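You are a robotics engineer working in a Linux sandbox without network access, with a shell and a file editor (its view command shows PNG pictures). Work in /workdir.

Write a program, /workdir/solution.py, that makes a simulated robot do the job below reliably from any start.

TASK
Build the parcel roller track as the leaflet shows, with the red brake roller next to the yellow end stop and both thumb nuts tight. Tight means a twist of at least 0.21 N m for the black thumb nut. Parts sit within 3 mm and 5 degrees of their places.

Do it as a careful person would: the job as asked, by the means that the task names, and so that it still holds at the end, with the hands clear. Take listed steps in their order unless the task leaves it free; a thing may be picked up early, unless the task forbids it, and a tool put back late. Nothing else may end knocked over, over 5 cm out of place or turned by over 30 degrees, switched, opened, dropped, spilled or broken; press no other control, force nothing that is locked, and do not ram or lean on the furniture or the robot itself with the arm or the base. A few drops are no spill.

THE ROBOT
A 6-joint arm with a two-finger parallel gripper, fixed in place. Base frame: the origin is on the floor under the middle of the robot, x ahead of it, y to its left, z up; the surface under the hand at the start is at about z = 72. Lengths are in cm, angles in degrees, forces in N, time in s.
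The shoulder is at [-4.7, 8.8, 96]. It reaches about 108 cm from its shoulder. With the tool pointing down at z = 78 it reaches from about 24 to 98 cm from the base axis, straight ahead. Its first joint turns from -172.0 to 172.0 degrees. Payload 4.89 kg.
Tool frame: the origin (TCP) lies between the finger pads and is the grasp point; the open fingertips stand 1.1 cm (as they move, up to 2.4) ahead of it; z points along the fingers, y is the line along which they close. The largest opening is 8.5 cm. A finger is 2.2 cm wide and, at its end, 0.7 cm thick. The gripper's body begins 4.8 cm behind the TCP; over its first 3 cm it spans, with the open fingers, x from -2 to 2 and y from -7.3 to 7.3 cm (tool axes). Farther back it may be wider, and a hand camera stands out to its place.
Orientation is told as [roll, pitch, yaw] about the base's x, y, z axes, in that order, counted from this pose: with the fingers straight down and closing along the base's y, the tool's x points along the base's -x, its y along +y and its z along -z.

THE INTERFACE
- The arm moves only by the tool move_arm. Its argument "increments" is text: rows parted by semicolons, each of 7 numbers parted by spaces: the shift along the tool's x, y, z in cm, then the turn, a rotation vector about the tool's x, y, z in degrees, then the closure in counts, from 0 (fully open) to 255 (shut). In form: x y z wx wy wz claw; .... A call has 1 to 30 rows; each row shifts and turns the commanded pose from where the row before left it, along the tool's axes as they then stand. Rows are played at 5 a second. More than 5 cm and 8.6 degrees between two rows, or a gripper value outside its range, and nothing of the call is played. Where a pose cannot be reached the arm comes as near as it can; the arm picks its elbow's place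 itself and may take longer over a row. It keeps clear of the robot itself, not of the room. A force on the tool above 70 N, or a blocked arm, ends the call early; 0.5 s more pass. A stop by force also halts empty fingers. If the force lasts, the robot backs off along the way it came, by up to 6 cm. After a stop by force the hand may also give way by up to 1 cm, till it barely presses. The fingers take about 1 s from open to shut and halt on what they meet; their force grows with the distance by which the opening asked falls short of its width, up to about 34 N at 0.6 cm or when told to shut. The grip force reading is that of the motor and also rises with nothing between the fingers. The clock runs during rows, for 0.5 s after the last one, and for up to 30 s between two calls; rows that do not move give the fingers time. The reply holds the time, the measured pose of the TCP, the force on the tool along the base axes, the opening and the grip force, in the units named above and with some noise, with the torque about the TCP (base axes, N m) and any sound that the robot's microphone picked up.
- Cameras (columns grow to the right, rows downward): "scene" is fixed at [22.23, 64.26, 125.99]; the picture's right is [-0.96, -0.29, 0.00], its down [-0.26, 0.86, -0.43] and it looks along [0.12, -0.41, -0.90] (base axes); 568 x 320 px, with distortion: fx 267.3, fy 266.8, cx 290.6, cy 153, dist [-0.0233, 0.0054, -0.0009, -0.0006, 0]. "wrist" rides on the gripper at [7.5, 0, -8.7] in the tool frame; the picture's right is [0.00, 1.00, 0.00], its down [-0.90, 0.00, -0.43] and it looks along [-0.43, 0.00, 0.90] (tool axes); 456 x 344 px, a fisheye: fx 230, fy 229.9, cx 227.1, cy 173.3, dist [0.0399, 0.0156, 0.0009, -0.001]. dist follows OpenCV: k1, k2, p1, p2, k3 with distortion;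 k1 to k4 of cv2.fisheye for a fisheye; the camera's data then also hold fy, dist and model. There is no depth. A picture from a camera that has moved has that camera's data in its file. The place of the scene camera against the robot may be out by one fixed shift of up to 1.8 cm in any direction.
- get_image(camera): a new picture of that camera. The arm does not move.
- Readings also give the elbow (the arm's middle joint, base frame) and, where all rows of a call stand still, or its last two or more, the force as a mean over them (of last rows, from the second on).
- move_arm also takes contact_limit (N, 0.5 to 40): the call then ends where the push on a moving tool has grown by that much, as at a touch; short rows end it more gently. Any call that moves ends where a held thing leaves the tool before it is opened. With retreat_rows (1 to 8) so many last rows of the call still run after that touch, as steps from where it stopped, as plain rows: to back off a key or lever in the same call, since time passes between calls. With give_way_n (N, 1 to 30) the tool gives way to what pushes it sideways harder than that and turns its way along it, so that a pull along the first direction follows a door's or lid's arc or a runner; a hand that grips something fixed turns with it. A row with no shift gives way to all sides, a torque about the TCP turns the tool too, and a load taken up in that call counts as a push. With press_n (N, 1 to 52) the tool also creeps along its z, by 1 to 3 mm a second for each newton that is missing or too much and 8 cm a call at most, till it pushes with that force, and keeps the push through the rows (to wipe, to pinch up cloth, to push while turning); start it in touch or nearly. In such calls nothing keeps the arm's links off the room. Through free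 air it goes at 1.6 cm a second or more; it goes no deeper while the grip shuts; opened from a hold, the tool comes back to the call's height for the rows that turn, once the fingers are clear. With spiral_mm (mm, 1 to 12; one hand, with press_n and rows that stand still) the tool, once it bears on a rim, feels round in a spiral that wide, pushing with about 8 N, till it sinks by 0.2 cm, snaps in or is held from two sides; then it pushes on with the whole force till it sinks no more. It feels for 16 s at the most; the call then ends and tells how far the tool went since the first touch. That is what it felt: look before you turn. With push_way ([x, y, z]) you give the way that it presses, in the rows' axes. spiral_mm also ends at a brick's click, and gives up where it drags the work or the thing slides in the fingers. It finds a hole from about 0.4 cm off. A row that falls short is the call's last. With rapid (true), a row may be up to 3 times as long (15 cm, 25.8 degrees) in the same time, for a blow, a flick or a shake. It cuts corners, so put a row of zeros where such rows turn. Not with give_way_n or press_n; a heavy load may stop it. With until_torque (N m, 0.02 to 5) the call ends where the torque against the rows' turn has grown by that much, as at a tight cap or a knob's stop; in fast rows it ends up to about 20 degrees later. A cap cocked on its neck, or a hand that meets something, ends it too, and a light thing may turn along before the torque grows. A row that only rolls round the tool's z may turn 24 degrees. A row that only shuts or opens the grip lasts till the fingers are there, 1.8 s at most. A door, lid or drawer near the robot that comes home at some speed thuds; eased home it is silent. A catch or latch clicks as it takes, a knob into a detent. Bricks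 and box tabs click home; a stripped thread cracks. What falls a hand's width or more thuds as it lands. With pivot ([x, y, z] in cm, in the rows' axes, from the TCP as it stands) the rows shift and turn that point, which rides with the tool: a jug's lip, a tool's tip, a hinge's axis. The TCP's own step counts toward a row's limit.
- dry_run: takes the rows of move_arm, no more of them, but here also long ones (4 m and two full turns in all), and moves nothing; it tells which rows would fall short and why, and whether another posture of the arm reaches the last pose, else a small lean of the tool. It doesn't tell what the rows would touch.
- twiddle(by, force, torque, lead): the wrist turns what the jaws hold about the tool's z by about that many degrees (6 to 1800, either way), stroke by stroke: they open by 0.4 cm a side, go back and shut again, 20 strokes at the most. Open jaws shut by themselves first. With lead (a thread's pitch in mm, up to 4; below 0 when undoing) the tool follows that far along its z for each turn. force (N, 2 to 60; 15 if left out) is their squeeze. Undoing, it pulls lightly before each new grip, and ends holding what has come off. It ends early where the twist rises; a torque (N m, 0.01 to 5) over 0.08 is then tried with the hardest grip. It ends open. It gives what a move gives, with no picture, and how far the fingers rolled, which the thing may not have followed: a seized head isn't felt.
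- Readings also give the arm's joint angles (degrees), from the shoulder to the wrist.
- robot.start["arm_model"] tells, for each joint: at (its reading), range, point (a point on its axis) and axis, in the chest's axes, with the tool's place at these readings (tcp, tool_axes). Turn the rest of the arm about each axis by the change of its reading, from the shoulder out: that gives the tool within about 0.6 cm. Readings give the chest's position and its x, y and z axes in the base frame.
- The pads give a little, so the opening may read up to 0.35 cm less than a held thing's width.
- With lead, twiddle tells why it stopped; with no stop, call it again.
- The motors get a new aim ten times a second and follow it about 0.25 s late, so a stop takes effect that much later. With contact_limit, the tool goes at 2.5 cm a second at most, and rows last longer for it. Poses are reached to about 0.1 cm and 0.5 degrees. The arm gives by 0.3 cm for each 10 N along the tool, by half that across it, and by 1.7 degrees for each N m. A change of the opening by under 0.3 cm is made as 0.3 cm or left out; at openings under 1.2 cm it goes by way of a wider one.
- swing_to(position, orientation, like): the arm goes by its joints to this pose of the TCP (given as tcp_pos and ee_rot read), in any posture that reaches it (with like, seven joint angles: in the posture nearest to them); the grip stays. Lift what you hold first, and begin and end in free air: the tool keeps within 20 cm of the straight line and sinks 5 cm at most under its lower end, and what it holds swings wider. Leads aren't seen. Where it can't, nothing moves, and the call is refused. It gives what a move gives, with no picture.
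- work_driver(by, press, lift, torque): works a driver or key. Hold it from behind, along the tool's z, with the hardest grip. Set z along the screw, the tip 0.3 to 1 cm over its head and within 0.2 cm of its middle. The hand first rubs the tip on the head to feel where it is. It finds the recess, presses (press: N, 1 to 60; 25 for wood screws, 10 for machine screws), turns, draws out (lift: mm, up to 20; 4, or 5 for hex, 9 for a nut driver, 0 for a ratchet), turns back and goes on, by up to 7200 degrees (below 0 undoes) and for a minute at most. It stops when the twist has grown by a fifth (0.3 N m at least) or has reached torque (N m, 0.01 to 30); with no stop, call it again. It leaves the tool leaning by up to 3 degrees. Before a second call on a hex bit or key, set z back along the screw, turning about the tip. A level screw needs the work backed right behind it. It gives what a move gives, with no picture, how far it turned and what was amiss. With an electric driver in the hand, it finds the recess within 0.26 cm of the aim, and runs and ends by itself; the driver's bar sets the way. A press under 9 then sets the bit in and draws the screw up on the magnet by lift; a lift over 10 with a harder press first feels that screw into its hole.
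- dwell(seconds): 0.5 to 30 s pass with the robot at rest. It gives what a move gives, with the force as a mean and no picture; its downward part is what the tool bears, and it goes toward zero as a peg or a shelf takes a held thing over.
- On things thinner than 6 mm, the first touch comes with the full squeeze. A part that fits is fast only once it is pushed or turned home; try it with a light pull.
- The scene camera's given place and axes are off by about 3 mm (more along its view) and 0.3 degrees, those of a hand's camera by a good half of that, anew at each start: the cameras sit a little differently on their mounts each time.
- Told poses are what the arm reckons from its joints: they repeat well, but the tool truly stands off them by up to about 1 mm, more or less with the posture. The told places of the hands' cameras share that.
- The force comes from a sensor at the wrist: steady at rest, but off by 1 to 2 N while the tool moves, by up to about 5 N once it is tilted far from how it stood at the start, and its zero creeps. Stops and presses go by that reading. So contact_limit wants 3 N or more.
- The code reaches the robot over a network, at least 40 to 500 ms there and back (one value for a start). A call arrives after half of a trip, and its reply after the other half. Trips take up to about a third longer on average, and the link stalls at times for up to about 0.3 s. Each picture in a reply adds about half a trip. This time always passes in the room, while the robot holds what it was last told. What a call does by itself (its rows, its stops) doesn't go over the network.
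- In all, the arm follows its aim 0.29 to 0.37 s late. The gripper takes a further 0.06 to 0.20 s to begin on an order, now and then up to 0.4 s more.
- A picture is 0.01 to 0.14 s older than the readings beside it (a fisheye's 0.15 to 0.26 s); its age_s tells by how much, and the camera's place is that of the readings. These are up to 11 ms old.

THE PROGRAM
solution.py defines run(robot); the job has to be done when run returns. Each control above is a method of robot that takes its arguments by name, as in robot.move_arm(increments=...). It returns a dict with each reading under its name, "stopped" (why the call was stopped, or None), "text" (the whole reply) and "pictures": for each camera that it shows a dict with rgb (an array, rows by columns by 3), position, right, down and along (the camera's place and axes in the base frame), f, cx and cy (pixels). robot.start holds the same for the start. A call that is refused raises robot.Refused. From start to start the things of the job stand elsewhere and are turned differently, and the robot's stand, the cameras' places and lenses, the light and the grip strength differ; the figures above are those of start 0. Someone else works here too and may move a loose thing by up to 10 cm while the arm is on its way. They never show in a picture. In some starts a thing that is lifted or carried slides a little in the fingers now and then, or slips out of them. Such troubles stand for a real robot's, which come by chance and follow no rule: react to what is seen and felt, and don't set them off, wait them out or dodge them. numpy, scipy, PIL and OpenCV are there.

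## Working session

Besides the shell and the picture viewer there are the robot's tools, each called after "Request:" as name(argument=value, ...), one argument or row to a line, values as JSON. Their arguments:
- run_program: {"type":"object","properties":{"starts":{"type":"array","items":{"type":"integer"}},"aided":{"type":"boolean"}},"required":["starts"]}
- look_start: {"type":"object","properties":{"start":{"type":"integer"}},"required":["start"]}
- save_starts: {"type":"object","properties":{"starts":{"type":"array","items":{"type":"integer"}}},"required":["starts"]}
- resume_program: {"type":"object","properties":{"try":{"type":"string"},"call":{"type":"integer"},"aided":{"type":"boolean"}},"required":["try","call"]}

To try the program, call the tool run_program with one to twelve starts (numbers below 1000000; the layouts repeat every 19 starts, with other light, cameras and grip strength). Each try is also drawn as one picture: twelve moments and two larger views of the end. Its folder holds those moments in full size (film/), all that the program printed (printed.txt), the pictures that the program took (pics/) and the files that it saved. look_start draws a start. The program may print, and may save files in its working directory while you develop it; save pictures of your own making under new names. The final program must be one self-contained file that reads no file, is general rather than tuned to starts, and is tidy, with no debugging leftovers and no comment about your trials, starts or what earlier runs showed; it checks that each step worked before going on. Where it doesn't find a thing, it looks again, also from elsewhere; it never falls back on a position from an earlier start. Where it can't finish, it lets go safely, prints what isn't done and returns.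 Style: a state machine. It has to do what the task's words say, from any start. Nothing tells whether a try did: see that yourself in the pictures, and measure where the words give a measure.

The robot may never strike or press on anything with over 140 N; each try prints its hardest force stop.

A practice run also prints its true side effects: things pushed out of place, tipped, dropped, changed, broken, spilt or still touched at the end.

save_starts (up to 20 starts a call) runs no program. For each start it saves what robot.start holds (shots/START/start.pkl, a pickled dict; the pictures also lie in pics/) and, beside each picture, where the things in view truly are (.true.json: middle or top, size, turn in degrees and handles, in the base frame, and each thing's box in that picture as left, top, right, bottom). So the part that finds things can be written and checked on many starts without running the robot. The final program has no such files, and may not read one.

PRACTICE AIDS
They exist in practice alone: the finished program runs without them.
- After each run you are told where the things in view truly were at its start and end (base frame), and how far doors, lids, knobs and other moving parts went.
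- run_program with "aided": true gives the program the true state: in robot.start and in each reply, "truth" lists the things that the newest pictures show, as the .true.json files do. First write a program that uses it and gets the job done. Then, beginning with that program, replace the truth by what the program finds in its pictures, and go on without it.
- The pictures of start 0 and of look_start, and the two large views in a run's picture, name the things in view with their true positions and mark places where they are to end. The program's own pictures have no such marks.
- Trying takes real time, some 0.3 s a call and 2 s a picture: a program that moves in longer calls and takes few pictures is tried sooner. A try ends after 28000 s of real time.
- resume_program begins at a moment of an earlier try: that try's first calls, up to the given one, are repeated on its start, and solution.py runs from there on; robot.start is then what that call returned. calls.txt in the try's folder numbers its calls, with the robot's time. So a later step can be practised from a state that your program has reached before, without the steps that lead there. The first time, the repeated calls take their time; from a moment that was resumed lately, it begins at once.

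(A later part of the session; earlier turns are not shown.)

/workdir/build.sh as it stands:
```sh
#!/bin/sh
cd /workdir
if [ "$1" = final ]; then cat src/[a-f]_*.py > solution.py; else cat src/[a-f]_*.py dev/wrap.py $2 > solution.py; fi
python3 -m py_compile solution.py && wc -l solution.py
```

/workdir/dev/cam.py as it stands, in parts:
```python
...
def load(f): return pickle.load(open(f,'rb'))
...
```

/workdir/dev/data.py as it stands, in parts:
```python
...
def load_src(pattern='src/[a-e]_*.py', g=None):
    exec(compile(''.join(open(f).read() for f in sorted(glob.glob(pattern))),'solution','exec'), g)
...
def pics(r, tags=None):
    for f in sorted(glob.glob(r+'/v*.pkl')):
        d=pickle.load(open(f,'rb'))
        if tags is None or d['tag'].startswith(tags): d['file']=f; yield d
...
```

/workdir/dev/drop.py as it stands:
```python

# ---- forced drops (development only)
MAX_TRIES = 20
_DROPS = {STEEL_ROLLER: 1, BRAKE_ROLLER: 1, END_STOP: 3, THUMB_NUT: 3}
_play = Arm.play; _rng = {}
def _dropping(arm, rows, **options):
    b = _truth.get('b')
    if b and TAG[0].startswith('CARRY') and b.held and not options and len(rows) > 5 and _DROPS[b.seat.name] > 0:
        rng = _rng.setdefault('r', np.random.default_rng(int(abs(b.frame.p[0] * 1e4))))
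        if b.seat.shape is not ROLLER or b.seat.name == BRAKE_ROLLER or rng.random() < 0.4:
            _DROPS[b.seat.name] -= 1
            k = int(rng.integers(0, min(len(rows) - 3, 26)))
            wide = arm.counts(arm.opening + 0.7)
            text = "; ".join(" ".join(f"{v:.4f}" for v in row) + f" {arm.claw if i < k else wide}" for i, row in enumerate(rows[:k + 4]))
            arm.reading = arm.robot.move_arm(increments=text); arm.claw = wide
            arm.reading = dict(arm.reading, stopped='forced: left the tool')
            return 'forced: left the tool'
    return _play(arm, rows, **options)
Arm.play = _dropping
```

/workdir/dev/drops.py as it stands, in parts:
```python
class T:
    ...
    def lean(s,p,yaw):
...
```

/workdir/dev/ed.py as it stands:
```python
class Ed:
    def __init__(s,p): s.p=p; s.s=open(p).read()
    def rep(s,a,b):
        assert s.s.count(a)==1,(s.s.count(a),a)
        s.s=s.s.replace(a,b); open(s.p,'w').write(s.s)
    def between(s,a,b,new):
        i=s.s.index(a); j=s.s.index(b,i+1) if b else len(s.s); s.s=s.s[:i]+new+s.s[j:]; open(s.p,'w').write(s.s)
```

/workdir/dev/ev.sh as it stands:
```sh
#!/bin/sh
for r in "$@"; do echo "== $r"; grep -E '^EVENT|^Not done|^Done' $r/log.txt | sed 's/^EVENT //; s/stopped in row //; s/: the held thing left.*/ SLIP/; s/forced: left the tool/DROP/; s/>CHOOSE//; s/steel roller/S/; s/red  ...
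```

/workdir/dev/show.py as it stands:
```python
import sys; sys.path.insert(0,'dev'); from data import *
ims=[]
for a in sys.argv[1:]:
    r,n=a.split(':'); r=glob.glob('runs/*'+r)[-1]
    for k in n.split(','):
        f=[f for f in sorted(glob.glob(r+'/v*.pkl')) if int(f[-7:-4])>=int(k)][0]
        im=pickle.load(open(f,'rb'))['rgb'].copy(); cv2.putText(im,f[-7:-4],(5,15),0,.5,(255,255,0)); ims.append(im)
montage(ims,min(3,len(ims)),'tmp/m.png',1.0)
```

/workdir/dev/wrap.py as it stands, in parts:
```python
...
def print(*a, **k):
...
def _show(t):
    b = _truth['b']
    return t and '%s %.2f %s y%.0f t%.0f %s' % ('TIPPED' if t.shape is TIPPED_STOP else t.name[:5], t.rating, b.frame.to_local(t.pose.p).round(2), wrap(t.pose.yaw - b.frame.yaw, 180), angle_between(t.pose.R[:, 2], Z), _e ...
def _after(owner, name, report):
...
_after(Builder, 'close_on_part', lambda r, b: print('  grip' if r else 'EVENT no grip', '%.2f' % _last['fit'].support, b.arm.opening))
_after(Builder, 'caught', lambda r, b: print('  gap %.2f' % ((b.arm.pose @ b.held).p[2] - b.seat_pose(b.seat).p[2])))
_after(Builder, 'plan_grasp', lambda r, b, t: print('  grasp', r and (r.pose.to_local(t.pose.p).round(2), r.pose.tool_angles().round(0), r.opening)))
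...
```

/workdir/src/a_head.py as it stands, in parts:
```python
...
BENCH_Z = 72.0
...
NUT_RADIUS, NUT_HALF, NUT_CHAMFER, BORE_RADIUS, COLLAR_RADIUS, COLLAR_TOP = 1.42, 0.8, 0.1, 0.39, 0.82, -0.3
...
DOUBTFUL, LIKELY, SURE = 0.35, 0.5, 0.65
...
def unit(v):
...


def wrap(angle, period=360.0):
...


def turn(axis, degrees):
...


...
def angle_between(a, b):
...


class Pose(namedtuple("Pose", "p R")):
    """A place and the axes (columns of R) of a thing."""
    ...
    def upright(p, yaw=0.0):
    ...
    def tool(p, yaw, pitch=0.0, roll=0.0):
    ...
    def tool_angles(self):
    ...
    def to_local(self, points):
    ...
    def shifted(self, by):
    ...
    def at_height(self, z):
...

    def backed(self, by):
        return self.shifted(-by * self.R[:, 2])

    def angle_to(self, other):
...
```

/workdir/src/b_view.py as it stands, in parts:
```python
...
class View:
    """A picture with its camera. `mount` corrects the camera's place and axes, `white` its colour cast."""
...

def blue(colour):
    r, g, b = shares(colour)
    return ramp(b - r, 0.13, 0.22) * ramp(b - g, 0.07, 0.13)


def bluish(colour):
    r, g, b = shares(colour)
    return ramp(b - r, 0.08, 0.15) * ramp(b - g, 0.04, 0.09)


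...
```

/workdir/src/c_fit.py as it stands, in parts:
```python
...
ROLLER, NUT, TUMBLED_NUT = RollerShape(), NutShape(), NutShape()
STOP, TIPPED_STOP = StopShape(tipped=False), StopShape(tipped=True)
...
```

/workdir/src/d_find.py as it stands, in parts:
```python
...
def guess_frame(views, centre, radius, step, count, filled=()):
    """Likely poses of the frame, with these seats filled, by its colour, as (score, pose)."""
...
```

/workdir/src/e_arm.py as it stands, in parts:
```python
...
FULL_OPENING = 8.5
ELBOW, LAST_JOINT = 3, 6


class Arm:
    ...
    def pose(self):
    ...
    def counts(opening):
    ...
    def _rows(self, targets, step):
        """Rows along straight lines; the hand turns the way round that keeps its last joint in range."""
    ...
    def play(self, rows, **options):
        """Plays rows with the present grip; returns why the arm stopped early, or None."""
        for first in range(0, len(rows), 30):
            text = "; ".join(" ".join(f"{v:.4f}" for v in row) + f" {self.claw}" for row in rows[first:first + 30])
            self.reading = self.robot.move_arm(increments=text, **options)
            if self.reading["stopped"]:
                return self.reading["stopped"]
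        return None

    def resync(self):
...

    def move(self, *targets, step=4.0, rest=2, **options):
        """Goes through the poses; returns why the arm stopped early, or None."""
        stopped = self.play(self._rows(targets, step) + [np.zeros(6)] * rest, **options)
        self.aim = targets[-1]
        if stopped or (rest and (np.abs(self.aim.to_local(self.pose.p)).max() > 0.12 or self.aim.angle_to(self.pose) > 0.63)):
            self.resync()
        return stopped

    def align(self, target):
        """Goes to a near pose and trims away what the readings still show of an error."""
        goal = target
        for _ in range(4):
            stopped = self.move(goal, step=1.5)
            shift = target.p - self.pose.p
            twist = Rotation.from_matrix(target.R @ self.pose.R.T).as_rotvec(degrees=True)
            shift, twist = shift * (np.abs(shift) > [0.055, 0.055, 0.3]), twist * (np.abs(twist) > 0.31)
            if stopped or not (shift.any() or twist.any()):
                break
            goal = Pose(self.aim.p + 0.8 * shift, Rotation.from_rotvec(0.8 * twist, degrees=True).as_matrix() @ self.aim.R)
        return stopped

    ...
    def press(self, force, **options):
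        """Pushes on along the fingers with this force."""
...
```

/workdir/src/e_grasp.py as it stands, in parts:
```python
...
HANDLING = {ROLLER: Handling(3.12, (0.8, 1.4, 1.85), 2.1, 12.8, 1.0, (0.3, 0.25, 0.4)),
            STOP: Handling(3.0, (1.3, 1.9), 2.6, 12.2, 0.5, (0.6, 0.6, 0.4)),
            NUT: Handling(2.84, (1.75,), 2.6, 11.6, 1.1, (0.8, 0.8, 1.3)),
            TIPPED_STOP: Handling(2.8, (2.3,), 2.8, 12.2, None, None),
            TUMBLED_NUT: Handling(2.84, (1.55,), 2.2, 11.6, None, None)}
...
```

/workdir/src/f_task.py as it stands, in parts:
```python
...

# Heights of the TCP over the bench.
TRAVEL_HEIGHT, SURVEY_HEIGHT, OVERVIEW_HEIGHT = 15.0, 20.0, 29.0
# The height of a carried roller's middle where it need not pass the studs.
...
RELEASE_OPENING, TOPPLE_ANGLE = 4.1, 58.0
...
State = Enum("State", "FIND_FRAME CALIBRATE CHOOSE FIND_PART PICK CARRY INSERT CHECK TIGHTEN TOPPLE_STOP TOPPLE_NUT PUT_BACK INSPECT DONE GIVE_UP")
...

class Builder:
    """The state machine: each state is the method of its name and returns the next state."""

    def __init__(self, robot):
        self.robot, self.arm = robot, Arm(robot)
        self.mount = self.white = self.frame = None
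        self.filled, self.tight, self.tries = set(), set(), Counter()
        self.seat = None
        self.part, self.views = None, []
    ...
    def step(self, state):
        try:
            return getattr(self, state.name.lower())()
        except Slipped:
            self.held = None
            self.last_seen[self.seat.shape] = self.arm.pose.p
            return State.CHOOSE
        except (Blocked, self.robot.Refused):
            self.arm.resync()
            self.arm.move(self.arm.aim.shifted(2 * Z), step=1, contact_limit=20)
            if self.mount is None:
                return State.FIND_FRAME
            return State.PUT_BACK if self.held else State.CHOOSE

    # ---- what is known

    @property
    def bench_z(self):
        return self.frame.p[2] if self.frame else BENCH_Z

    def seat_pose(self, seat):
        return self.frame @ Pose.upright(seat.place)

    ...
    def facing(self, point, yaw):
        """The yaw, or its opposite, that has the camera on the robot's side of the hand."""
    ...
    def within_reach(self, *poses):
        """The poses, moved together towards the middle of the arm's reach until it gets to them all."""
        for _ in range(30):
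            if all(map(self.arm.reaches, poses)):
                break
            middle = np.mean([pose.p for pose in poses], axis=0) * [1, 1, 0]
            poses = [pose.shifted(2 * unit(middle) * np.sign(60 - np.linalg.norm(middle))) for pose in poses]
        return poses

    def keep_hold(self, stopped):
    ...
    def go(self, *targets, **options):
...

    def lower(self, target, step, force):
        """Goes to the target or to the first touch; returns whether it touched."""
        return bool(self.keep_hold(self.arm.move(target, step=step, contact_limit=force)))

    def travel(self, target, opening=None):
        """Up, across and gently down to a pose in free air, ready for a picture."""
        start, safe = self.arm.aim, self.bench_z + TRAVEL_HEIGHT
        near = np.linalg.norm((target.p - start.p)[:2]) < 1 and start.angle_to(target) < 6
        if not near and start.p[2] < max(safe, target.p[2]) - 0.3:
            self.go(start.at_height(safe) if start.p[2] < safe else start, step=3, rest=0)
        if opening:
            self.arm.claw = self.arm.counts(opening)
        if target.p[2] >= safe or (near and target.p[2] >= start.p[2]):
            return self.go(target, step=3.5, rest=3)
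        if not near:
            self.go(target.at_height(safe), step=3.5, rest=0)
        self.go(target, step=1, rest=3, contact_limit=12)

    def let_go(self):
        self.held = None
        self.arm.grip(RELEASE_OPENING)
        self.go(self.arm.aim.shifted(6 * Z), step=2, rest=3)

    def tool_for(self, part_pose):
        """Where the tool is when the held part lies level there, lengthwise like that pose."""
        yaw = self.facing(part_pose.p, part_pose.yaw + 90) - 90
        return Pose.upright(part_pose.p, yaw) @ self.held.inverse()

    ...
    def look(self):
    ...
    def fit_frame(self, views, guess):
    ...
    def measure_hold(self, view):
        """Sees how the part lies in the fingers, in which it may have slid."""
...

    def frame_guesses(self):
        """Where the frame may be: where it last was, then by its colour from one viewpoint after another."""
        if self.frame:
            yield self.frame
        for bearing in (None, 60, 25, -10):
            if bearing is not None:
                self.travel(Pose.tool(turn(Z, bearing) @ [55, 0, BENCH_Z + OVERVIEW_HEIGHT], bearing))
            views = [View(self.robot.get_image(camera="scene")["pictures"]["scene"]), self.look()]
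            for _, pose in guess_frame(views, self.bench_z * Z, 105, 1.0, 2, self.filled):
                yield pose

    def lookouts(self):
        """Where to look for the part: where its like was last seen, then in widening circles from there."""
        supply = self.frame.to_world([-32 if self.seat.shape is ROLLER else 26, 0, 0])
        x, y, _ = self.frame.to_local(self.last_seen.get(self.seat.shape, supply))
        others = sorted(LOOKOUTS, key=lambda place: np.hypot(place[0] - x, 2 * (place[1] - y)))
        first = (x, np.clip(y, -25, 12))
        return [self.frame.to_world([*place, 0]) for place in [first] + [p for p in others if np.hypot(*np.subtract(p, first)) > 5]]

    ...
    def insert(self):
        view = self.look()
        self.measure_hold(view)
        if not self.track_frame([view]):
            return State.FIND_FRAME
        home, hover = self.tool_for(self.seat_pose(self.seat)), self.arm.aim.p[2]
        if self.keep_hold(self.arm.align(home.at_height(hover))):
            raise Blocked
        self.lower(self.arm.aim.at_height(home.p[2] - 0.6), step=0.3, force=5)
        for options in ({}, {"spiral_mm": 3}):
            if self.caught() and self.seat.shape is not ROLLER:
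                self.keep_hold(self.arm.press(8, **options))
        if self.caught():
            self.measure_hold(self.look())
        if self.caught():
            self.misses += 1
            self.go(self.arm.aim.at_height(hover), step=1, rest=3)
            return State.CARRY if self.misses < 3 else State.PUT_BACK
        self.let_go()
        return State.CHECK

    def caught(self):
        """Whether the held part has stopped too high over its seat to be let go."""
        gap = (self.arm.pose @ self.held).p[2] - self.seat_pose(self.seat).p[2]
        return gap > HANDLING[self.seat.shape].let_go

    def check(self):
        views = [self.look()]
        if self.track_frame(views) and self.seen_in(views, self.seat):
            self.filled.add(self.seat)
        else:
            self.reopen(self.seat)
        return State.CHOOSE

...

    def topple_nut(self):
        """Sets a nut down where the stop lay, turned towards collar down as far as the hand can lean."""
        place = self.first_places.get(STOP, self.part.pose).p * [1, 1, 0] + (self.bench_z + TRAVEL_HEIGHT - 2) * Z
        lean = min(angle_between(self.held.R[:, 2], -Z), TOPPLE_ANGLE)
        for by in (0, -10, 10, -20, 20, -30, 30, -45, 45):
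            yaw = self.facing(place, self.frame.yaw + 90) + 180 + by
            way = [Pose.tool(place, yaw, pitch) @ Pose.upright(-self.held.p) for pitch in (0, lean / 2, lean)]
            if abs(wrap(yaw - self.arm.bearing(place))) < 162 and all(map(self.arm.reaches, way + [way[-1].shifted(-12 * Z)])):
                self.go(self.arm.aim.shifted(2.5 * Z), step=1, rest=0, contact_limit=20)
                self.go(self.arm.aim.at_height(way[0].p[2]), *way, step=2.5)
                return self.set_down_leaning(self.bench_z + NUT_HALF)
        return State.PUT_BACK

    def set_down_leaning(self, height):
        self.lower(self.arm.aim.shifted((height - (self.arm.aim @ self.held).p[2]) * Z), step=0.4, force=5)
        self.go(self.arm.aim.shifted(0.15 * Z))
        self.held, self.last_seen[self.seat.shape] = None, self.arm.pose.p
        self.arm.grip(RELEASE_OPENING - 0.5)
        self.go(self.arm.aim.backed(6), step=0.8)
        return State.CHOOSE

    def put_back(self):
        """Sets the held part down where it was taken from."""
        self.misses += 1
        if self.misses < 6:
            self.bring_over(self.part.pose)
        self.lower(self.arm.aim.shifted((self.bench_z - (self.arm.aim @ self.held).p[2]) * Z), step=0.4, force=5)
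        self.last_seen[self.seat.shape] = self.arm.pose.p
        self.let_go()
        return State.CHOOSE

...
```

```bash
cd /workdir && head -42 runs/015_start105/log.txt | cut -c1-290 | sed 's/F\[.*\] w/w/; s/out of reach, approached as far as the arm can//' ; python3 -c "
import pickle,numpy as np
s=pickle.load(open('shots/0/start.pkl','rb')); m=s['arm_model']
for k in m: print(k,np.round(m[k],1).tolist() if not isinstance(m[k],str) else m[k][:200])"
```

```text
STATE FIND_FRAME  None
   [1] pic FIND_FRAME 
   [2] pic FIND_FRAME 
   [3] move t=5.1 [-32.09, 35.51, 103.67] [0.0, -0.1, 66.6] w8.53  [": row 12 (row 12: the arm would meet the robot's body; short by 2.0 cm and 3.0 degrees)"]
   [4] pic FIND_FRAME 
   [5] move t=7.2 [-32.52, 35.24, 103.67] [0.0, -0.2, 68.1] w8.53  [": row 1 (row 1: the arm would meet the robot's body; short by 2.8 cm and 6.0 degrees)"]
   [6] pic FIND_FRAME 
   [7] move t=9.2 [-31.97, 35.33, 103.63] [0.0, -0.1, 68.1] w8.53  [": row 1 (row 1: the arm would meet the robot's body; short by 2.8 cm and 0.0 degrees)"]
   [8] pic FIND_FRAME 
   [9] pic FIND_FRAME 
   [10] move t=12.1 [-31.4, 35.44, 103.63] [0.0, -0.2, 68.1] w8.53  [": row 1 (row 1: the arm would meet the robot's body; short by 2.9 cm and 1.0 degrees)"]
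   [11] pic FIND_FRAME 
  frames [0.33 0.33 0.33 0.33 0.33 0.33 0.33 0.33 0.66 0.44 0.43 0.32]
STATE CALIBRATE  None
   [12] move t=14.2 [-30.69, 35.57, 103.48] [0.0, -0.1, 68.1] w8.53  [": row 1 (row 1: the arm would meet the robot's body; short by 2.8 cm and 1.0 degrees)"]
   [13] pic CALIBRATE 
   [14] move t=15.2 [-30.19, 35.78, 103.37] [0.0, -0.1, 68.6] w8.53  [": row 1 (row 1: the arm would meet the robot's body; short by 2.9 cm and 1.0 degrees)"]
   [15] move t=16.9 [-30.31, 35.4, 102.47] [0.0, -0.1, 68.6] w8.53 {'contact_limit': 12} 
   [16] pic CALIBRATE 
   [17] move t=17.9 [-29.59, 35.56, 102.28] [0.0, -0.1, 68.1] w8.53  [": row 1 (row 1: the arm would meet the robot's body; short by 2.8 cm and 2.0 degrees)"]
   [18] pic CALIBRATE 
   [19] move t=19.0 [-29.49, 35.65, 102.28] [0.0, -0.1, 67.6] w8.53  [": row 1 (row 1: the arm would meet the robot's body; short by 3.3 cm and 7.0 degrees)"]
   [20] pic CALIBRATE 
   [21] move t=23.6 [32.9, 52.29, 86.97] [-0.1, 20.2, 4.6] w8.53  
   [22] move t=25.3 [32.87, 52.29, 85.93] [0.0, 20.0, 4.7] w8.53 {'contact_limit': 12} 
   [23] pic CALIBRATE 
CAL [38.61 53.4  71.71] 4.79 (array([0.11, 0.19, 0.01]), array([-0.03,  0.31, -0.15]))
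STATE CHOOSE  None
STATE FIND_PART steel roller (2.4, 0.0, 3.8)
   [24] move t=26.5 [32.86, 52.28, 86.79] [0.0, 20.0, 4.7] w8.53  
   [25] move t=30.6 [13.14, 52.29, 91.79] [-0.3, -0.2, 95.0] w8.53  
   [26] pic FIND_PART steel roller
   [27] move t=32.8 [0.17, 51.14, 91.79] [-0.3, -0.2, 94.9] w8.53  
   [28] pic FIND_PART steel roller
  track 0.85 0.85 [38.61 53.4  71.71] 4.79
  FOUND 
      steel 0.73 [-33.32   2.05   2.79] y-5 t0 err[-0.1  0.1 -0.3] 
      red b 0.72 [-38.9    2.58   2.77] y-6 t0 err[-0.1  0.1 -0.3] 
      steel 0.70 [-27.65   1.57   2.54] y-5 t2 err[ 0.   0.2 -0.6] 
      steel 0.70 [-22.17   1.01   2.78] y-5 t0 err[-0.1  0.1 -0.3] 
      steel 0.64 [-44.53   3.12   2.7 ] y-6 t1 err[-0.1  0.1 -0.4] 
      steel 0.52 [-25.02   0.61   3.8 ] y-5 t1 err[ 2.7 -0.6  0.7]
at [50.6, 1.4, 0.0, 110.4, 111.7, 90.0, 50.4]
range [[-170.0, 170.0], [-95.0, 112.0], [0.0, 0.0], [2.0, 164.0], [-66.0, 273.0], [-170.0, 170.0], [-175.0, 175.0]]
point [[6.0, 0.0, 0.0], [-4.7, 8.8, 0.0], [-4.7, 8.8, 0.0], [6.1, 1.2, 42.5], [29.2, 29.4, 28.0], [19.4, 37.4, 28.0], [25.8, 45.2, 18.0]]
axis [[0.0, 0.0, 1.0], [-0.8, 0.6, 0.0], [0.0, 0.0, 0.0], [-0.8, 0.6, 0.0], [0.8, -0.6, 0.0], [-0.6, -0.8, 0.0], [0.0, -0.0, -1.0]]Traceback (most recent call last):
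  File "<string>", line 4, in <module>
    for k in m: print(k,np.round(m[k],1).tolist() if not isinstance(m[k],str) else m[k][:200])
                        ~~~~~~~~^^^^^^^^
    return _wrapfunc(a, 'round', decimals=decimals, out=out)
    return _wrapit(obj, method, *args, **kwds)
    result = getattr(arr, method)(*args, **kwds)
numpy._core._exceptions._UFuncOutputCastingError: Cannot cast ufunc 'multiply' output from dtype('float64') to dtype('bool') with casting rule 'same_kind'
```

```bash
cd /workdir && python3 dev/show.py 105:1,2,4; cat > tmp/fr1.py <<'E'
import sys; sys.path.insert(0,'dev'); from data import *
load_src(g=globals()); exec(os.environ.get('SET',''))
for r in sorted(glob.glob('runs/01[4-9]*')+glob.glob('runs/0[2-9]*')):
    if not os.path.exists(r+'/v002.pkl'): continue
    a,b=[pickle.load(open(r+'/v00%d.pkl'%k,'rb')) for k in (1,2)]
    v=[float(x) for x in re.findall(r'-?\d+\.?\d*',[l for l in open(r+'/log.txt') if l.startswith('CAL')][-1])]
    g=guess_frame([View(a),View(b,8.5)],72*Z,105,1.0,3)
    print(r[5:],np.round(v[:2]),*['%.2f(%s)'%(s,'ok' if np.linalg.norm(p.p[:2]-v[:2])<3 and abs(wrap(p.yaw-v[3]))<12 else 'near' if np.linalg.norm(p.p[:2]-v[:2])<12 else p.p[:2].round()) for s,p in g])
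E
OMP_NUM_THREADS=1 python3 tmp/fr1.py
```

```text
014_start13 [73. 32.] 0.68(ok) 0.59(near) 0.46(near)
014_start17 [35. 52.] 0.42(ok) 0.34(near) 0.29(near)
014_start3 [40. 69.] 0.69(ok) 0.64(near) 0.57(near)
014_start6 [40. 66.] 0.53(ok) 0.45(near) 0.39(near)
015_start101 [40. 66.] 0.50(ok) 0.42(near) 0.37([67. 66.])
015_start102 [45. 53.] 0.59(ok) 0.50(near) 0.44(near)
015_start103 [34. 68.] 0.55(ok) 0.44(near) 0.42(near)
015_start104 [39. 50.] 0.43(ok) 0.38([67. 46.]) 0.36(near)
015_start105 [39. 53.] 0.26([-74.   2.]) 0.26([-75.   9.]) 0.25([-65. -11.])
015_start106 [38. 56.] 0.62(ok) 0.43(near) 0.36(near)
015_start107 [40. 68.] 0.44(ok) 0.40(near) 0.36(near)
015_start108 [73. 32.] 0.69(ok) 0.56(near) 0.50(near)
016_start109 [39. 62.] 0.55(ok) 0.49(near) 0.44(near)
016_start110 [36. 54.] 0.44(ok) 0.34(near) 0.25(near)
016_start111 [44. 68.] 0.66(ok) 0.54(near) 0.50(near)
016_start112 [35. 52.] 0.55(ok) 0.51(near) 0.42(near)
017_start113 [39. 56.] 0.52(ok) 0.47(near) 0.32(near)
017_start114 [44. 53.] 0.68(ok) 0.60(near) 0.46(near)
017_start115 [60. 26.] 0.72(ok) 0.60(near) 0.55(near)
017_start116 [46. 68.] 0.74(ok) 0.63(near) 0.50(near)
018_start115 [60. 26.] 0.72(ok) 0.60(near) 0.55(near)
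018_start116 [46. 68.] 0.74(ok) 0.63(near) 0.50(near)
018_start117 [40. 69.] 0.47(ok) 0.39(near) 0.38(near)
018_start118 [65. 29.] 0.65(ok) 0.52(near) 0.46(near)
018_start127 [73. 32.] 0.70(ok) 0.64(near) 0.49(near)
```

View /workdir/tmp/m.png

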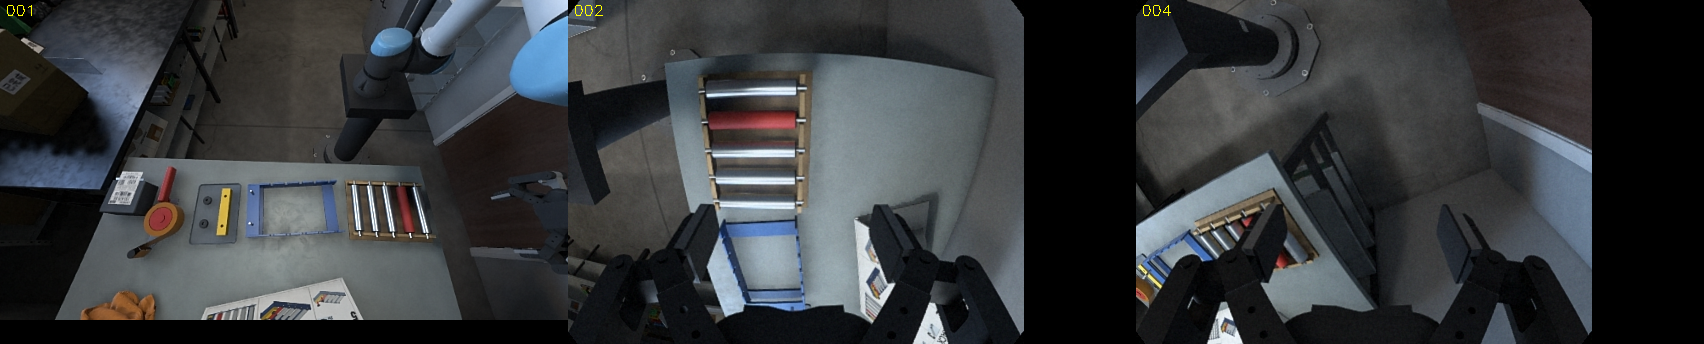

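Request:
save_starts(
  starts=[200,201,202,203,204,205,206,207,208,209,210,211,212,213,214,215,216,217,218,219],
)

```text
shots/200: start.pkl, pics/000_scene.true.json, pics/000_wrist.true.json
shots/201: start.pkl, pics/000_scene.true.json, pics/000_wrist.true.json
shots/202: start.pkl, pics/000_scene.true.json, pics/000_wrist.true.json
shots/203: start.pkl, pics/000_scene.true.json, pics/000_wrist.true.json
shots/204: start.pkl, pics/000_scene.true.json, pics/000_wrist.true.json
shots/205: start.pkl, pics/000_scene.true.json, pics/000_wrist.true.json
shots/206: start.pkl, pics/000_scene.true.json, pics/000_wrist.true.json
shots/207: start.pkl, pics/000_scene.true.json, pics/000_wrist.true.json
shots/208: start.pkl, pics/000_scene.true.json, pics/000_wrist.true.json
shots/209: start.pkl, pics/000_scene.true.json, pics/000_wrist.true.json
shots/210: start.pkl, pics/000_scene.true.json, pics/000_wrist.true.json
shots/211: start.pkl, pics/000_scene.true.json, pics/000_wrist.true.json
shots/212: start.pkl, pics/000_scene.true.json, pics/000_wrist.true.json
shots/213: start.pkl, pics/000_scene.true.json, pics/000_wrist.true.json
shots/214: start.pkl, pics/000_scene.true.json, pics/000_wrist.true.json
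shots/215: start.pkl, pics/000_scene.true.json, pics/000_wrist.true.json
shots/216: start.pkl, pics/000_scene.true.json, pics/000_wrist.true.json
shots/217: start.pkl, pics/000_scene.true.json, pics/000_wrist.true.json
shots/218: start.pkl, pics/000_scene.true.json, pics/000_wrist.true.json
shots/219: start.pkl, pics/000_scene.true.json, pics/000_wrist.true.json
```

Request:
save_starts(
  starts=[220,221,222,223,224,225,226,227,228,229,230,231,232,233,234,235,236,237,238,105],
)

```text
shots/220: start.pkl, pics/000_scene.true.json, pics/000_wrist.true.json
shots/221: start.pkl, pics/000_scene.true.json, pics/000_wrist.true.json
shots/222: start.pkl, pics/000_scene.true.json, pics/000_wrist.true.json
shots/223: start.pkl, pics/000_scene.true.json, pics/000_wrist.true.json
shots/224: start.pkl, pics/000_scene.true.json, pics/000_wrist.true.json
shots/225: start.pkl, pics/000_scene.true.json, pics/000_wrist.true.json
shots/226: start.pkl, pics/000_scene.true.json, pics/000_wrist.true.json
shots/227: start.pkl, pics/000_scene.true.json, pics/000_wrist.true.json
shots/228: start.pkl, pics/000_scene.true.json, pics/000_wrist.true.json
shots/229: start.pkl, pics/000_scene.true.json, pics/000_wrist.true.json
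shots/230: start.pkl, pics/000_scene.true.json, pics/000_wrist.true.json
shots/231: start.pkl, pics/000_scene.true.json, pics/000_wrist.true.json
shots/232: start.pkl, pics/000_scene.true.json, pics/000_wrist.true.json
shots/233: start.pkl, pics/000_scene.true.json, pics/000_wrist.true.json
shots/234: start.pkl, pics/000_scene.true.json, pics/000_wrist.true.json
shots/235: start.pkl, pics/000_scene.true.json, pics/000_wrist.true.json
shots/236: start.pkl, pics/000_scene.true.json, pics/000_wrist.true.json
shots/237: start.pkl, pics/000_scene.true.json, pics/000_wrist.true.json
shots/238: start.pkl, pics/000_scene.true.json, pics/000_wrist.true.json
shots/105: start.pkl, pics/000_scene.true.json, pics/000_wrist.true.json
```

```bash
cd /workdir && ls shots | wc -l; ls shots/105 shots/105/pics; cat > tmp/fr2.py <<'E'
import sys, json; sys.path.insert(0,'dev'); from data import *
load_src(g=globals()); exec(os.environ.get('SET',''))
res=[]
for n,r in enumerate(sorted(glob.glob('shots/*'),key=lambda r:int(r[6:]))):
    if n%2!=int(sys.argv[1]): continue
    s=pickle.load(open(r+'/start.pkl','rb'))
    T=[t for f in glob.glob(r+'/**/*.true.json',recursive=True) for t in json.load(open(f)) if t['name'].endswith('frame')]
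    if not T: print(r,'no truth'); continue
    t=T[0]; c=np.array(t['centre'][:2])
    views=[View(s['pictures']['scene']),View(s['pictures']['wrist'],8.5)]
    g=GUESS(views)
    kind=['ok' if np.linalg.norm(p.p[:2]-c)<3 and abs(wrap(p.yaw-t['yaw']))<12 else 'near' if np.linalg.norm(p.p[:2]-c)<8 else str(p.p[:2].round()) for sc,p in g]
    res.append(g[0][0] if kind[0] in('ok','near') else 0)
    far=[sc for (sc,p),k in zip(g,kind) if k[0]=='[']
    if kind[0]!='ok' or g[0][0]<0.36: print(r,c,*['%.2f(%s)'%(sc,k) for (sc,p),k in zip(g,kind)])
print(len(res),np.percentile(res,[0,5,10,50]).round(2))
E
export OMP_NUM_THREADS=1 SET='GUESS=lambda v: guess_frame(v,72*Z,105,1.0,3)'; (python3 tmp/fr2.py 0 > tmp/o0.txt 2>&1 & python3 tmp/fr2.py 1 > tmp/o1.txt 2>&1; wait); cat tmp/o0.txt tmp/o1.txt
```

```text
59
shots/105:
pics
start.pkl

shots/105/pics:
000_scene.json
000_scene.png
000_scene.true.json
000_wrist.json
000_wrist.png
000_wrist.true.json
Traceback (most recent call last):
  File "/workdir/tmp/fr2.py", line 7, in <module>
    T=[t for f in glob.glob(r+'/**/*.true.json',recursive=True) for t in json.load(open(f)) if t['name'].endswith('frame')]
                                                                                               ~^^^^^^^^
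TypeError: string indices must be integers, not 'str'
Traceback (most recent call last):
  File "/workdir/tmp/fr2.py", line 7, in <module>
    T=[t for f in glob.glob(r+'/**/*.true.json',recursive=True) for t in json.load(open(f)) if t['name'].endswith('frame')]
                                                                                               ~^^^^^^^^
TypeError: string indices must be integers, not 'str'
```

```bash
cd /workdir && sed -i "s/json.load(open(f)) if/json.load(open(f))['things'] if/" tmp/fr2.py && export OMP_NUM_THREADS=1; G='GUESS=lambda v: guess_frame(v,np.array([45,40,72.]),62,1.0,3)'; for V in "pass" "blue=bluish" "_b=blue; blue=lambda c: (_b(c)+bluish(c))/2"; do echo "--- $V"; export SET="$G; $V"; (python3 tmp/fr2.py 0 > tmp/o0.txt 2>&1 & python3 tmp/fr2.py 1 > tmp/o1.txt 2>&1; wait); cat tmp/o0.txt tmp/o1.txt; done
```

```text
--- pass
shots/18 [38.9 55.6] 0.30(ok) 0.27(near) 0.22(near)
shots/206 [43.6 67.8] 0.60(near) 0.60(ok) 0.46(near)
30 [0.3  0.4  0.46 0.56]
shots/9 [39.5 49.9] 0.31(ok) 0.28(near) 0.21(near)
shots/105 [38.6 53.4] 0.24(ok) 0.20(near) 0.19(near)
29 [0.24 0.35 0.42 0.53]
--- blue=bluish
shots/206 [43.6 67.8] 0.78(near) 0.77(ok) 0.53(near)
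shots/236 [34.2 67.9] 0.72(near) 0.71(ok) 0.51(near)
30 [0.56 0.63 0.64 0.75]
shots/217 [34.2 67.9] 0.79(near) 0.77(ok) 0.49(near)
29 [0.52 0.63 0.64 0.74]
--- _b=blue; blue=lambda c: (_b(c)+bluish(c))/2
shots/206 [43.6 67.8] 0.69(near) 0.68(ok) 0.48(near)
30 [0.49 0.51 0.54 0.67]
29 [0.44 0.49 0.54 0.64]
```

```bash
cd /workdir && python3 - <<'E'
import sys; sys.path.insert(0,'dev')
from ed import Ed
e=Ed('src/b_view.py')
e.between("def blue(colour):","def bluish","")
e.rep("def bluish","def blue")
e=Ed('src/c_fit.py'); e.s=e.s.replace('bluish','blue'); open(e.p,'w').write(e.s)
e=Ed('src/e_arm.py')
e.between("    def move(self","    def align",'''    def move(self, *targets, step=4.0, rest=2, **options):
        """Goes through the poses; returns why the arm stopped early, or None."""
        stopped = self.play(self._rows(targets, step) + [np.zeros(6)] * rest, **options)
        self.aim = targets[-1]
        lagging = np.abs(self.aim.to_local(self.pose.p)).max() > 0.12 or self.aim.angle_to(self.pose) > 0.63
        if stopped or (rest and lagging):
            self.resync()
        return stopped

''')
e.rep('''            if self.reading["stopped"]:
                return self.reading["stopped"]
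''','''            if self.reading["stopped"] or OUT_OF_REACH in self.reading["text"]:
                return self.reading["stopped"] or OUT_OF_REACH
''')
e.rep("ELBOW, LAST_JOINT = 3, 6\n","ELBOW, LAST_JOINT = 3, 6\nOUT_OF_REACH = \"out of reach\"\n")
e=Ed('src/a_head.py')
e.rep('''    def backed(self, by):''','''    def straight_down(self):
        """A tool's pose without its lean."""
        return Pose.tool(self.p, self.tool_angles()[2])

    def backed(self, by):''')
e=Ed('src/f_task.py')
e.between("        except (Blocked, self.robot.Refused):","    # ---- what is known",'''        except (Blocked, self.robot.Refused):
            self.back_off()
            if self.mount is None:
                return State.FIND_FRAME
            return State.PUT_BACK if self.held else State.CHOOSE

    def back_off(self):
        """Gently up from whatever stopped the arm; in free air, also back towards the middle of its reach."""
        self.arm.resync()
        self.arm.move(self.arm.aim.shifted(2 * Z), step=1, contact_limit=20)
        if self.arm.aim.p[2] > self.bench_z + TRAVEL_HEIGHT:
            self.arm.move(self.arm.aim.straight_down().shifted(5 * inward(self.arm.aim.p)), step=1, contact_limit=20)

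''')
e.rep('''class Builder:''','''def inward(point):
    """The level direction from a point towards the middle of the arm's reach."""
    return unit(point * [1, 1, 0]) * np.sign(MID_REACH - np.hypot(*point[:2]))


class Builder:''')
e.rep('''            middle = np.mean([pose.p for pose in poses], axis=0) * [1, 1, 0]
            poses = [pose.shifted(2 * unit(middle) * np.sign(60 - np.linalg.norm(middle))) for pose in poses]
''','''            way = inward(np.mean([pose.p for pose in poses], axis=0))
            poses = [pose.shifted(2 * way) for pose in poses]
''')
e.rep("# Heights of the TCP over the bench.\n","# The work lies ahead of the robot, between these distances from its base.\nNEAR_REACH, MID_REACH, FAR_REACH = 35.0, 60.0, 105.0\n# Heights of the TCP over the bench.\n")
e.between("    def lower(self","    def let_go",'''    def lower(self, target, step, force):
        """Goes to the target or to the first touch; returns whether it touched."""
        stopped = self.keep_hold(self.arm.move(target, step=step, contact_limit=force))
        if stopped == OUT_OF_REACH:
            raise Blocked
        return bool(stopped)

    def travel(self, target, opening=None):
        """Up, across and gently down to a pose in free air, ready for a picture. The hand turns without a lean."""
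        start, safe = self.arm.aim, self.bench_z + TRAVEL_HEIGHT
        near = np.linalg.norm((target.p - start.p)[:2]) < 1 and start.angle_to(target) < 6
        if not near and start.p[2] < safe - 0.3:
            start = start.at_height(safe)
            self.go(start, step=3, rest=0)
        if opening:
            self.arm.claw = self.arm.counts(opening)
        way = [target if near else target.at_height(max(safe, target.p[2]))]
        if start.straight_down().angle_to(target.straight_down()) > 30:
            way[:0] = [self.within_reach(pose.straight_down())[0] for pose in (start, way[0])
                       if angle_between(pose.R[:, 2], -Z) > 3]
        if target.p[2] >= safe or (near and target.p[2] >= start.p[2]):
            return self.go(*way, step=3.5, rest=3)
        if not near:
            self.go(*way, step=3.5, rest=0)
        self.go(target, step=1, rest=3, contact_limit=12)

''')
e.between("    def frame_guesses","    def lookouts",'''    def frame_guesses(self):
        """Where the frame may be: where it last was, then by its colour from one viewpoint after another."""
        if self.frame:
            yield self.frame
        for bearing in (None, 60, 25, -10):
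            if bearing is not None:
                self.travel(Pose.tool(turn(Z, bearing) @ [MID_REACH, 0, BENCH_Z + OVERVIEW_HEIGHT], bearing))
            views = [View(self.robot.get_image(camera="scene")["pictures"]["scene"]), self.look()]
            guesses = guess_frame(views, self.bench_z * Z, FAR_REACH, 1.0, 8, self.filled)
            yield from [pose for score, pose in guesses
                        if score > DOUBTFUL and pose.p[0] > 0 and np.hypot(*pose.p[:2]) > NEAR_REACH][:2]

''')
e.between("        for options in ({}, {\"spiral_mm\": 3}):","    def check(self)",'''        for options in ({}, {"spiral_mm": 3}):
            if self.astray() and self.seat.shape is not ROLLER:
                self.keep_hold(self.arm.press(8, **options))
        if self.astray():
            self.measure_hold(self.look())
        if self.astray():
            self.misses += 1
            self.go(self.arm.aim.at_height(hover), step=1, rest=3)
            return State.CARRY if self.misses < 3 else State.PUT_BACK
        self.let_go()
        return State.CHECK

    def astray(self):
        """Whether the held part has stopped too high over its seat, or too far aside, to be let go."""
        offset = (self.arm.pose @ self.held).p - self.seat_pose(self.seat).p
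        return offset[2] > HANDLING[self.seat.shape].let_go or np.hypot(*offset[:2]) > 0.9

''')
e.between("    def topple_nut","    def set_down_leaning",'''    def topple_nut(self):
        """Sets a nut down where the stop lay, turned towards collar down as far as the hand can lean."""
        place = self.first_places.get(STOP, self.part.pose).p * [1, 1, 0] + (self.bench_z + TRAVEL_HEIGHT) * Z
        axis = self.held.R[:, 2]
        pitch = np.clip(wrap(np.degrees(np.arctan2(axis[0], -axis[2])) - 90) + 90, -26, TOPPLE_ANGLE)
        for by in (0, -10, 10, -20, 20, -30, 30, -45, 45):
            yaw = self.facing(place, self.frame.yaw + 90) + 180 * (pitch > 0) + by
            way = [Pose.tool(place, yaw, share * pitch) @ Pose.upright(-self.held.p) for share in (0, 0.5, 1)]
            if abs(wrap(yaw - self.arm.bearing(place))) < 162 and all(map(self.arm.reaches, way + [way[-1].shifted(-14 * Z)])):
                self.go(self.arm.aim.shifted(2.5 * Z), step=1, rest=0, contact_limit=20)
                self.travel(way[-1])
                return self.set_down_leaning(self.bench_z + NUT_HALF)
        return State.PUT_BACK

''')
e.rep('''        """Sets the held part down where it was taken from."""
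        self.misses += 1
''','''        """Sets the held part down where it was taken from; a nut, where there is room."""
        self.misses += 1
        if self.seat.shape is NUT and self.misses < 5:
            return State.TOPPLE_NUT
''')
e=Ed('dev/wrap.py')
e.rep("_after(Builder, 'caught', lambda r, b: print('  gap %.2f' % ((b.arm.pose @ b.held).p[2] - b.seat_pose(b.seat).p[2])))",
"_after(Builder, 'astray', lambda r, b: print('  gap', ((b.arm.pose @ b.held).p - b.seat_pose(b.seat).p).round(2)))\n_after(Builder, 'back_off', lambda r, b: print('EVENT BLOCKED'))")
E
cat > tmp/fr3.py <<'E'
import sys; sys.path.insert(0,'dev'); from data import *
load_src('src/[a-f]_*.py',g=globals())
for n,r in enumerate(sorted(glob.glob('runs/01[4-7]*'))):
    if n%2!=int(sys.argv[1]): continue
    v=[float(x) for x in re.findall(r'-?\d+\.?\d*',[l for l in open(r+'/log.txt') if l.startswith('CAL')][-1])]
    d=list(pics(r,('FIND_FRAME',))); d=[x for x in d if x['mount'] is None][-1]
    b=Builder.__new__(Builder); b.filled=set(); b.held=None; b.mount=None
    views=[View(d,8.5)]
    fits=[b.fit_frame(views,p) for _,p in guess_frame(views,np.array([v[0]+2,v[1]-2,72]),12,.5,4)]
    t=max(fits,key=lambda t:t.rating); print(r[14:],'%.2f'%t.rating,'%.1f/%.0f'%(np.linalg.norm(t.pose.p[:2]-v[:2]),wrap(t.pose.yaw-v[3])),end=' | ')
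E
export OMP_NUM_THREADS=1 SET=; (python3 tmp/fr3.py 0 > tmp/o0.txt 2>&1 & python3 tmp/fr3.py 1 > tmp/o1.txt 2>&1; wait); cat tmp/o0.txt tmp/o1.txt; echo; grep -h '^ *\[.*gap\|  gap' runs/015*/log.txt | wc -l
```

```text
13 0.81 0.2/-0 | 3 0.72 0.1/-0 | 101 0.79 0.4/-0 | 103 0.74 0.2/0 | 105 0.66 0.7/-0 | 107 0.75 0.1/-0 | 109 0.78 0.3/-0 | 111 0.73 0.1/-0 | 113 0.78 0.2/-0 | 115 0.77 0.3/-0 | 17 0.74 0.3/-0 | 6 0.76 0.2/-0 | 102 0.75 0.1/-0 | 104 0.79 0.3/-0 | 106 0.71 0.2/-0 | 108 0.76 0.1/-0 | 110 0.76 0.1/-0 | 112 0.80 0.1/-0 | 114 0.66 0.3/0 | 116 0.77 0.2/-0 | 
272
```

```bash
cd /workdir && sed -i 's/END_STOP: 3, THUMB_NUT: 3/END_STOP: 3, THUMB_NUT: 1/' dev/drop.py && sed -i "s/'TIPPED' if t.shape is TIPPED_STOP/'TIPPED' if t.shape is TIPPED_STOP/" dev/wrap.py && ./build.sh dev dev/drop.py
```

```text
1683 solution.py
```

Request:
run_program(
  starts=[109,110,111,112,105],
  aided=true,
)

```text
start 109: the program ran to its end; ended at 801 s after 411 calls; force stops 0; side effects: none; picture: runs/021_start109/film.png
truly, at the start (base frame, cm): roller track frame middle [38.7, 61.8, 76.8], turned 4.0 degrees; steel track roller middle [-6.6, 57.1, 74.8], turned 1.0 degrees; steel track roller middle [4.6, 57.2, 74.8], turned 1.0 degrees; steel track roller middle [10.2, 57.2, 74.8], turned 1.0 degrees; steel track roller middle [15.8, 57.3, 74.8], turned 1.0 degrees; red brake roller middle [-1.0, 57.1, 74.8], turned 1.0 degrees; yellow end stop middle [63.6, 62.5, 73.8], turned -1.0 degrees; black thumb nut middle [70.6, 58.5, 73.2], turned -91.0 degrees; black thumb nut middle [70.6, 66.5, 73.2], turned -91.0 degrees; roller cradle middle [4.6, 57.2, 73.8], turned 1.0 degrees
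truly, at the end (base frame, cm): roller track frame middle [38.7, 61.8, 76.8], turned 4.0 degrees; steel track roller middle [25.5, 61.1, 75.8], turned 4.0 degrees; steel track roller middle [30.7, 61.2, 75.8], turned 4.0 degrees; steel track roller middle [35.9, 61.6, 75.8], turned 4.0 degrees; steel track roller middle [41.1, 62.0, 75.8], turned 4.0 degrees; red brake roller middle [22.0, 60.5, 73.6], turned -176.0 degrees; yellow end stop middle [63.6, 62.5, 73.8], turned -1.0 degrees; roller cradle middle [4.7, 57.2, 73.8], turned 1.0 degrees; roller track leaflet middle [46.8, 92.7, 85.3], turned 14.0 degrees
Not done: 1 x red brake roller to fit, 1 x end stop to fit, 2 x thumb nut to fit

start 110: the program ran to its end; ended at 892 s after 317 calls; force stops 0; side effects: none; picture: runs/021_start110/film.png
truly, at the start (base frame, cm): roller track frame middle [35.7, 54.3, 76.8], turned 1.0 degrees; steel track roller middle [-10.9, 46.7, 74.8], turned 7.0 degrees; steel track roller middle [0.2, 48.1, 74.8], turned 7.0 degrees; steel track roller middle [5.8, 48.8, 74.8], turned 7.0 degrees; steel track roller middle [11.3, 49.5, 74.8], turned 7.0 degrees; red brake roller middle [-5.3, 47.4, 74.8], turned 7.0 degrees; yellow end stop middle [58.0, 50.0, 73.8], turned 0.0 degrees; black thumb nut middle [65.0, 46.0, 73.2], turned -90.0 degrees; black thumb nut middle [65.0, 54.0, 73.2], turned -90.0 degrees; roller cradle middle [0.2, 48.1, 73.8], turned 7.0 degrees
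truly, at the end (base frame, cm): roller track frame middle [35.7, 54.3, 76.8], turned 1.0 degrees; steel track roller middle [22.4, 54.0, 75.8], turned 1.0 degrees; steel track roller middle [27.7, 54.1, 75.8], turned 1.0 degrees; steel track roller middle [32.9, 54.2, 75.8], turned 1.0 degrees; steel track roller middle [38.0, 54.2, 75.8], turned 1.0 degrees; red brake roller middle [43.2, 54.5, 75.8], turned 1.0 degrees; yellow end stop middle [49.6, 54.4, 78.4], turned 0.0 degrees; black thumb nut middle [49.5, 59.4, 80.6], turned -56.0 degrees; black thumb nut middle [49.6, 49.4, 80.6], turned -64.0 degrees; roller track leaflet middle [39.1, 81.0, 85.3], turned 8.0 degrees; roller cradle middle [0.2, 48.1, 73.8], turned 7.0 degrees; end stop tray middle [61.5, 50.0, 72.4], turned 0.0 degrees
Done: the track is built and both thumb nuts are tight.

start 111: the program ran to its end; ended at 2040 s after 907 calls; force stops 0; side effects: none; picture: runs/021_start111/film.png
truly, at the start (base frame, cm): roller track frame middle [43.6, 67.8, 76.8], turned -1.0 degrees; steel track roller middle [-1.3, 67.5, 74.8], turned 1.0 degrees; steel track roller middle [9.9, 67.7, 74.8], turned 1.0 degrees; steel track roller middle [15.5, 67.7, 74.8], turned 1.0 degrees; steel track roller middle [21.1, 67.8, 74.8], turned 1.0 degrees; red brake roller middle [4.3, 67.6, 74.8], turned 1.0 degrees; yellow end stop middle [66.5, 66.5, 73.8], turned 3.0 degrees; black thumb nut middle [73.7, 63.0, 73.2], turned -87.0 degrees; black thumb nut middle [73.2, 70.9, 73.2], turned -87.0 degrees; roller cradle middle [9.9, 67.7, 73.8], turned 1.0 degrees
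truly, at the end (base frame, cm): roller track frame middle [43.6, 67.8, 76.8], turned -1.0 degrees; steel track roller middle [30.4, 68.3, 75.8], turned 179.0 degrees; steel track roller middle [35.6, 67.9, 75.8], turned -1.0 degrees; steel track roller middle [40.8, 67.8, 75.8], turned -1.0 degrees; steel track roller middle [46.0, 67.7, 75.8], turned -1.0 degrees; red brake roller middle [51.2, 67.6, 75.8], turned -1.0 degrees; yellow end stop middle [60.4, 67.2, 73.4], turned 0.0 degrees; black thumb nut middle [74.7, 62.8, 73.2], turned -89.0 degrees; black thumb nut middle [74.3, 70.8, 73.2], turned -88.0 degrees; end stop tray middle [71.8, 66.6, 72.4], turned -1.0 degrees; roller track leaflet middle [53.7, 90.3, 85.3], turned 3.0 degrees; red tape gun middle [88.6, 65.3, 74.9], turned 92.0 degrees; new waybill label middle [101.5, 59.5, 79.5], turned 0.0 degrees; label feeder middle [101.5, 62.1, 75.7], turned 0.0 degrees
Not done: 1 x end stop to fit, 2 x thumb nut to fit

start 112: the program ran to its end; ended at 964 s after 330 calls; force stops 0; side effects: none; picture: runs/021_start112/film.png
truly, at the start (base frame, cm): roller track frame middle [34.6, 51.9, 76.8], turned 5.0 degrees; steel track roller middle [-12.3, 58.8, 74.8], turned -1.0 degrees; steel track roller middle [-1.1, 58.6, 74.8], turned -1.0 degrees; steel track roller middle [4.5, 58.5, 74.8], turned -1.0 degrees; steel track roller middle [10.1, 58.4, 74.8], turned -1.0 degrees; red brake roller middle [-6.7, 58.7, 74.8], turned -1.0 degrees; yellow end stop middle [58.6, 53.7, 73.8], turned 1.0 degrees; black thumb nut middle [65.6, 49.9, 73.2], turned -89.0 degrees; black thumb nut middle [65.5, 57.9, 73.2], turned -89.0 degrees
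truly, at the end (base frame, cm): roller track frame middle [34.5, 51.9, 76.8], turned 5.0 degrees; steel track roller middle [21.4, 50.8, 75.8], turned 5.0 degrees; steel track roller middle [26.5, 51.3, 75.8], turned 5.0 degrees; steel track roller middle [31.8, 51.7, 75.8], turned 5.0 degrees; steel track roller middle [36.9, 52.2, 75.8], turned 5.0 degrees; red brake roller middle [42.1, 52.7, 75.8], turned 5.0 degrees; yellow end stop middle [48.4, 53.2, 78.4], turned -175.0 degrees; black thumb nut middle [48.0, 58.1, 80.6], turned -53.0 degrees; black thumb nut middle [48.8, 48.2, 80.6], turned -55.0 degrees; roller track leaflet middle [44.0, 82.2, 85.3], turned -16.0 degrees; roller cradle middle [-1.1, 58.6, 73.8], turned -1.0 degrees; end stop tray middle [63.2, 53.7, 72.4], turned 0.0 degrees
Done: the track is built and both thumb nuts are tight.

start 105: the program ran to its end; ended at 1117 s after 379 calls; force stops 0; side effects: none; picture: runs/021_start105/film.png
truly, at the start (base frame, cm): roller track frame middle [38.6, 53.4, 76.8], turned 5.0 degrees; steel track roller middle [-5.9, 52.7, 74.8], turned 0.0 degrees; steel track roller middle [5.3, 52.6, 74.8], turned 0.0 degrees; steel track roller middle [10.9, 52.5, 74.8], turned 0.0 degrees; steel track roller middle [16.5, 52.5, 74.8], turned 0.0 degrees; red brake roller middle [-0.3, 52.6, 74.8], turned 0.0 degrees; yellow end stop middle [62.8, 55.3, 73.8], turned 4.0 degrees; black thumb nut middle [70.0, 51.7, 73.2], turned -86.0 degrees; black thumb nut middle [69.5, 59.7, 73.2], turned -86.0 degrees; roller cradle middle [5.3, 52.6, 73.8], turned 0.0 degrees
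truly, at the end (base frame, cm): roller track frame middle [38.2, 53.1, 76.8], turned 4.0 degrees; steel track roller middle [25.0, 52.4, 75.8], turned 4.0 degrees; steel track roller middle [30.2, 52.6, 75.8], turned 4.0 degrees; steel track roller middle [35.4, 53.1, 75.8], turned 4.0 degrees; steel track roller middle [40.6, 53.3, 75.8], turned 4.0 degrees; red brake roller middle [45.8, 53.7, 75.8], turned 4.0 degrees; yellow end stop middle [52.1, 54.1, 78.4], turned -176.0 degrees; black thumb nut middle [51.7, 59.0, 80.6], turned -62.0 degrees; black thumb nut middle [52.4, 49.1, 80.6], turned -51.0 degrees; roller cradle middle [5.3, 52.6, 73.8], turned 0.0 degrees; roller track leaflet middle [41.3, 87.9, 85.3], turned 13.0 degrees; end stop tray middle [66.4, 55.5, 72.4], turned 4.0 degrees
Done: the track is built and both thumb nuts are tight.
```

```bash
cd /workdir; dev/ev.sh runs/019*
```

```text
== runs/019*
grep: runs/019*/log.txt: No such file or directory
```

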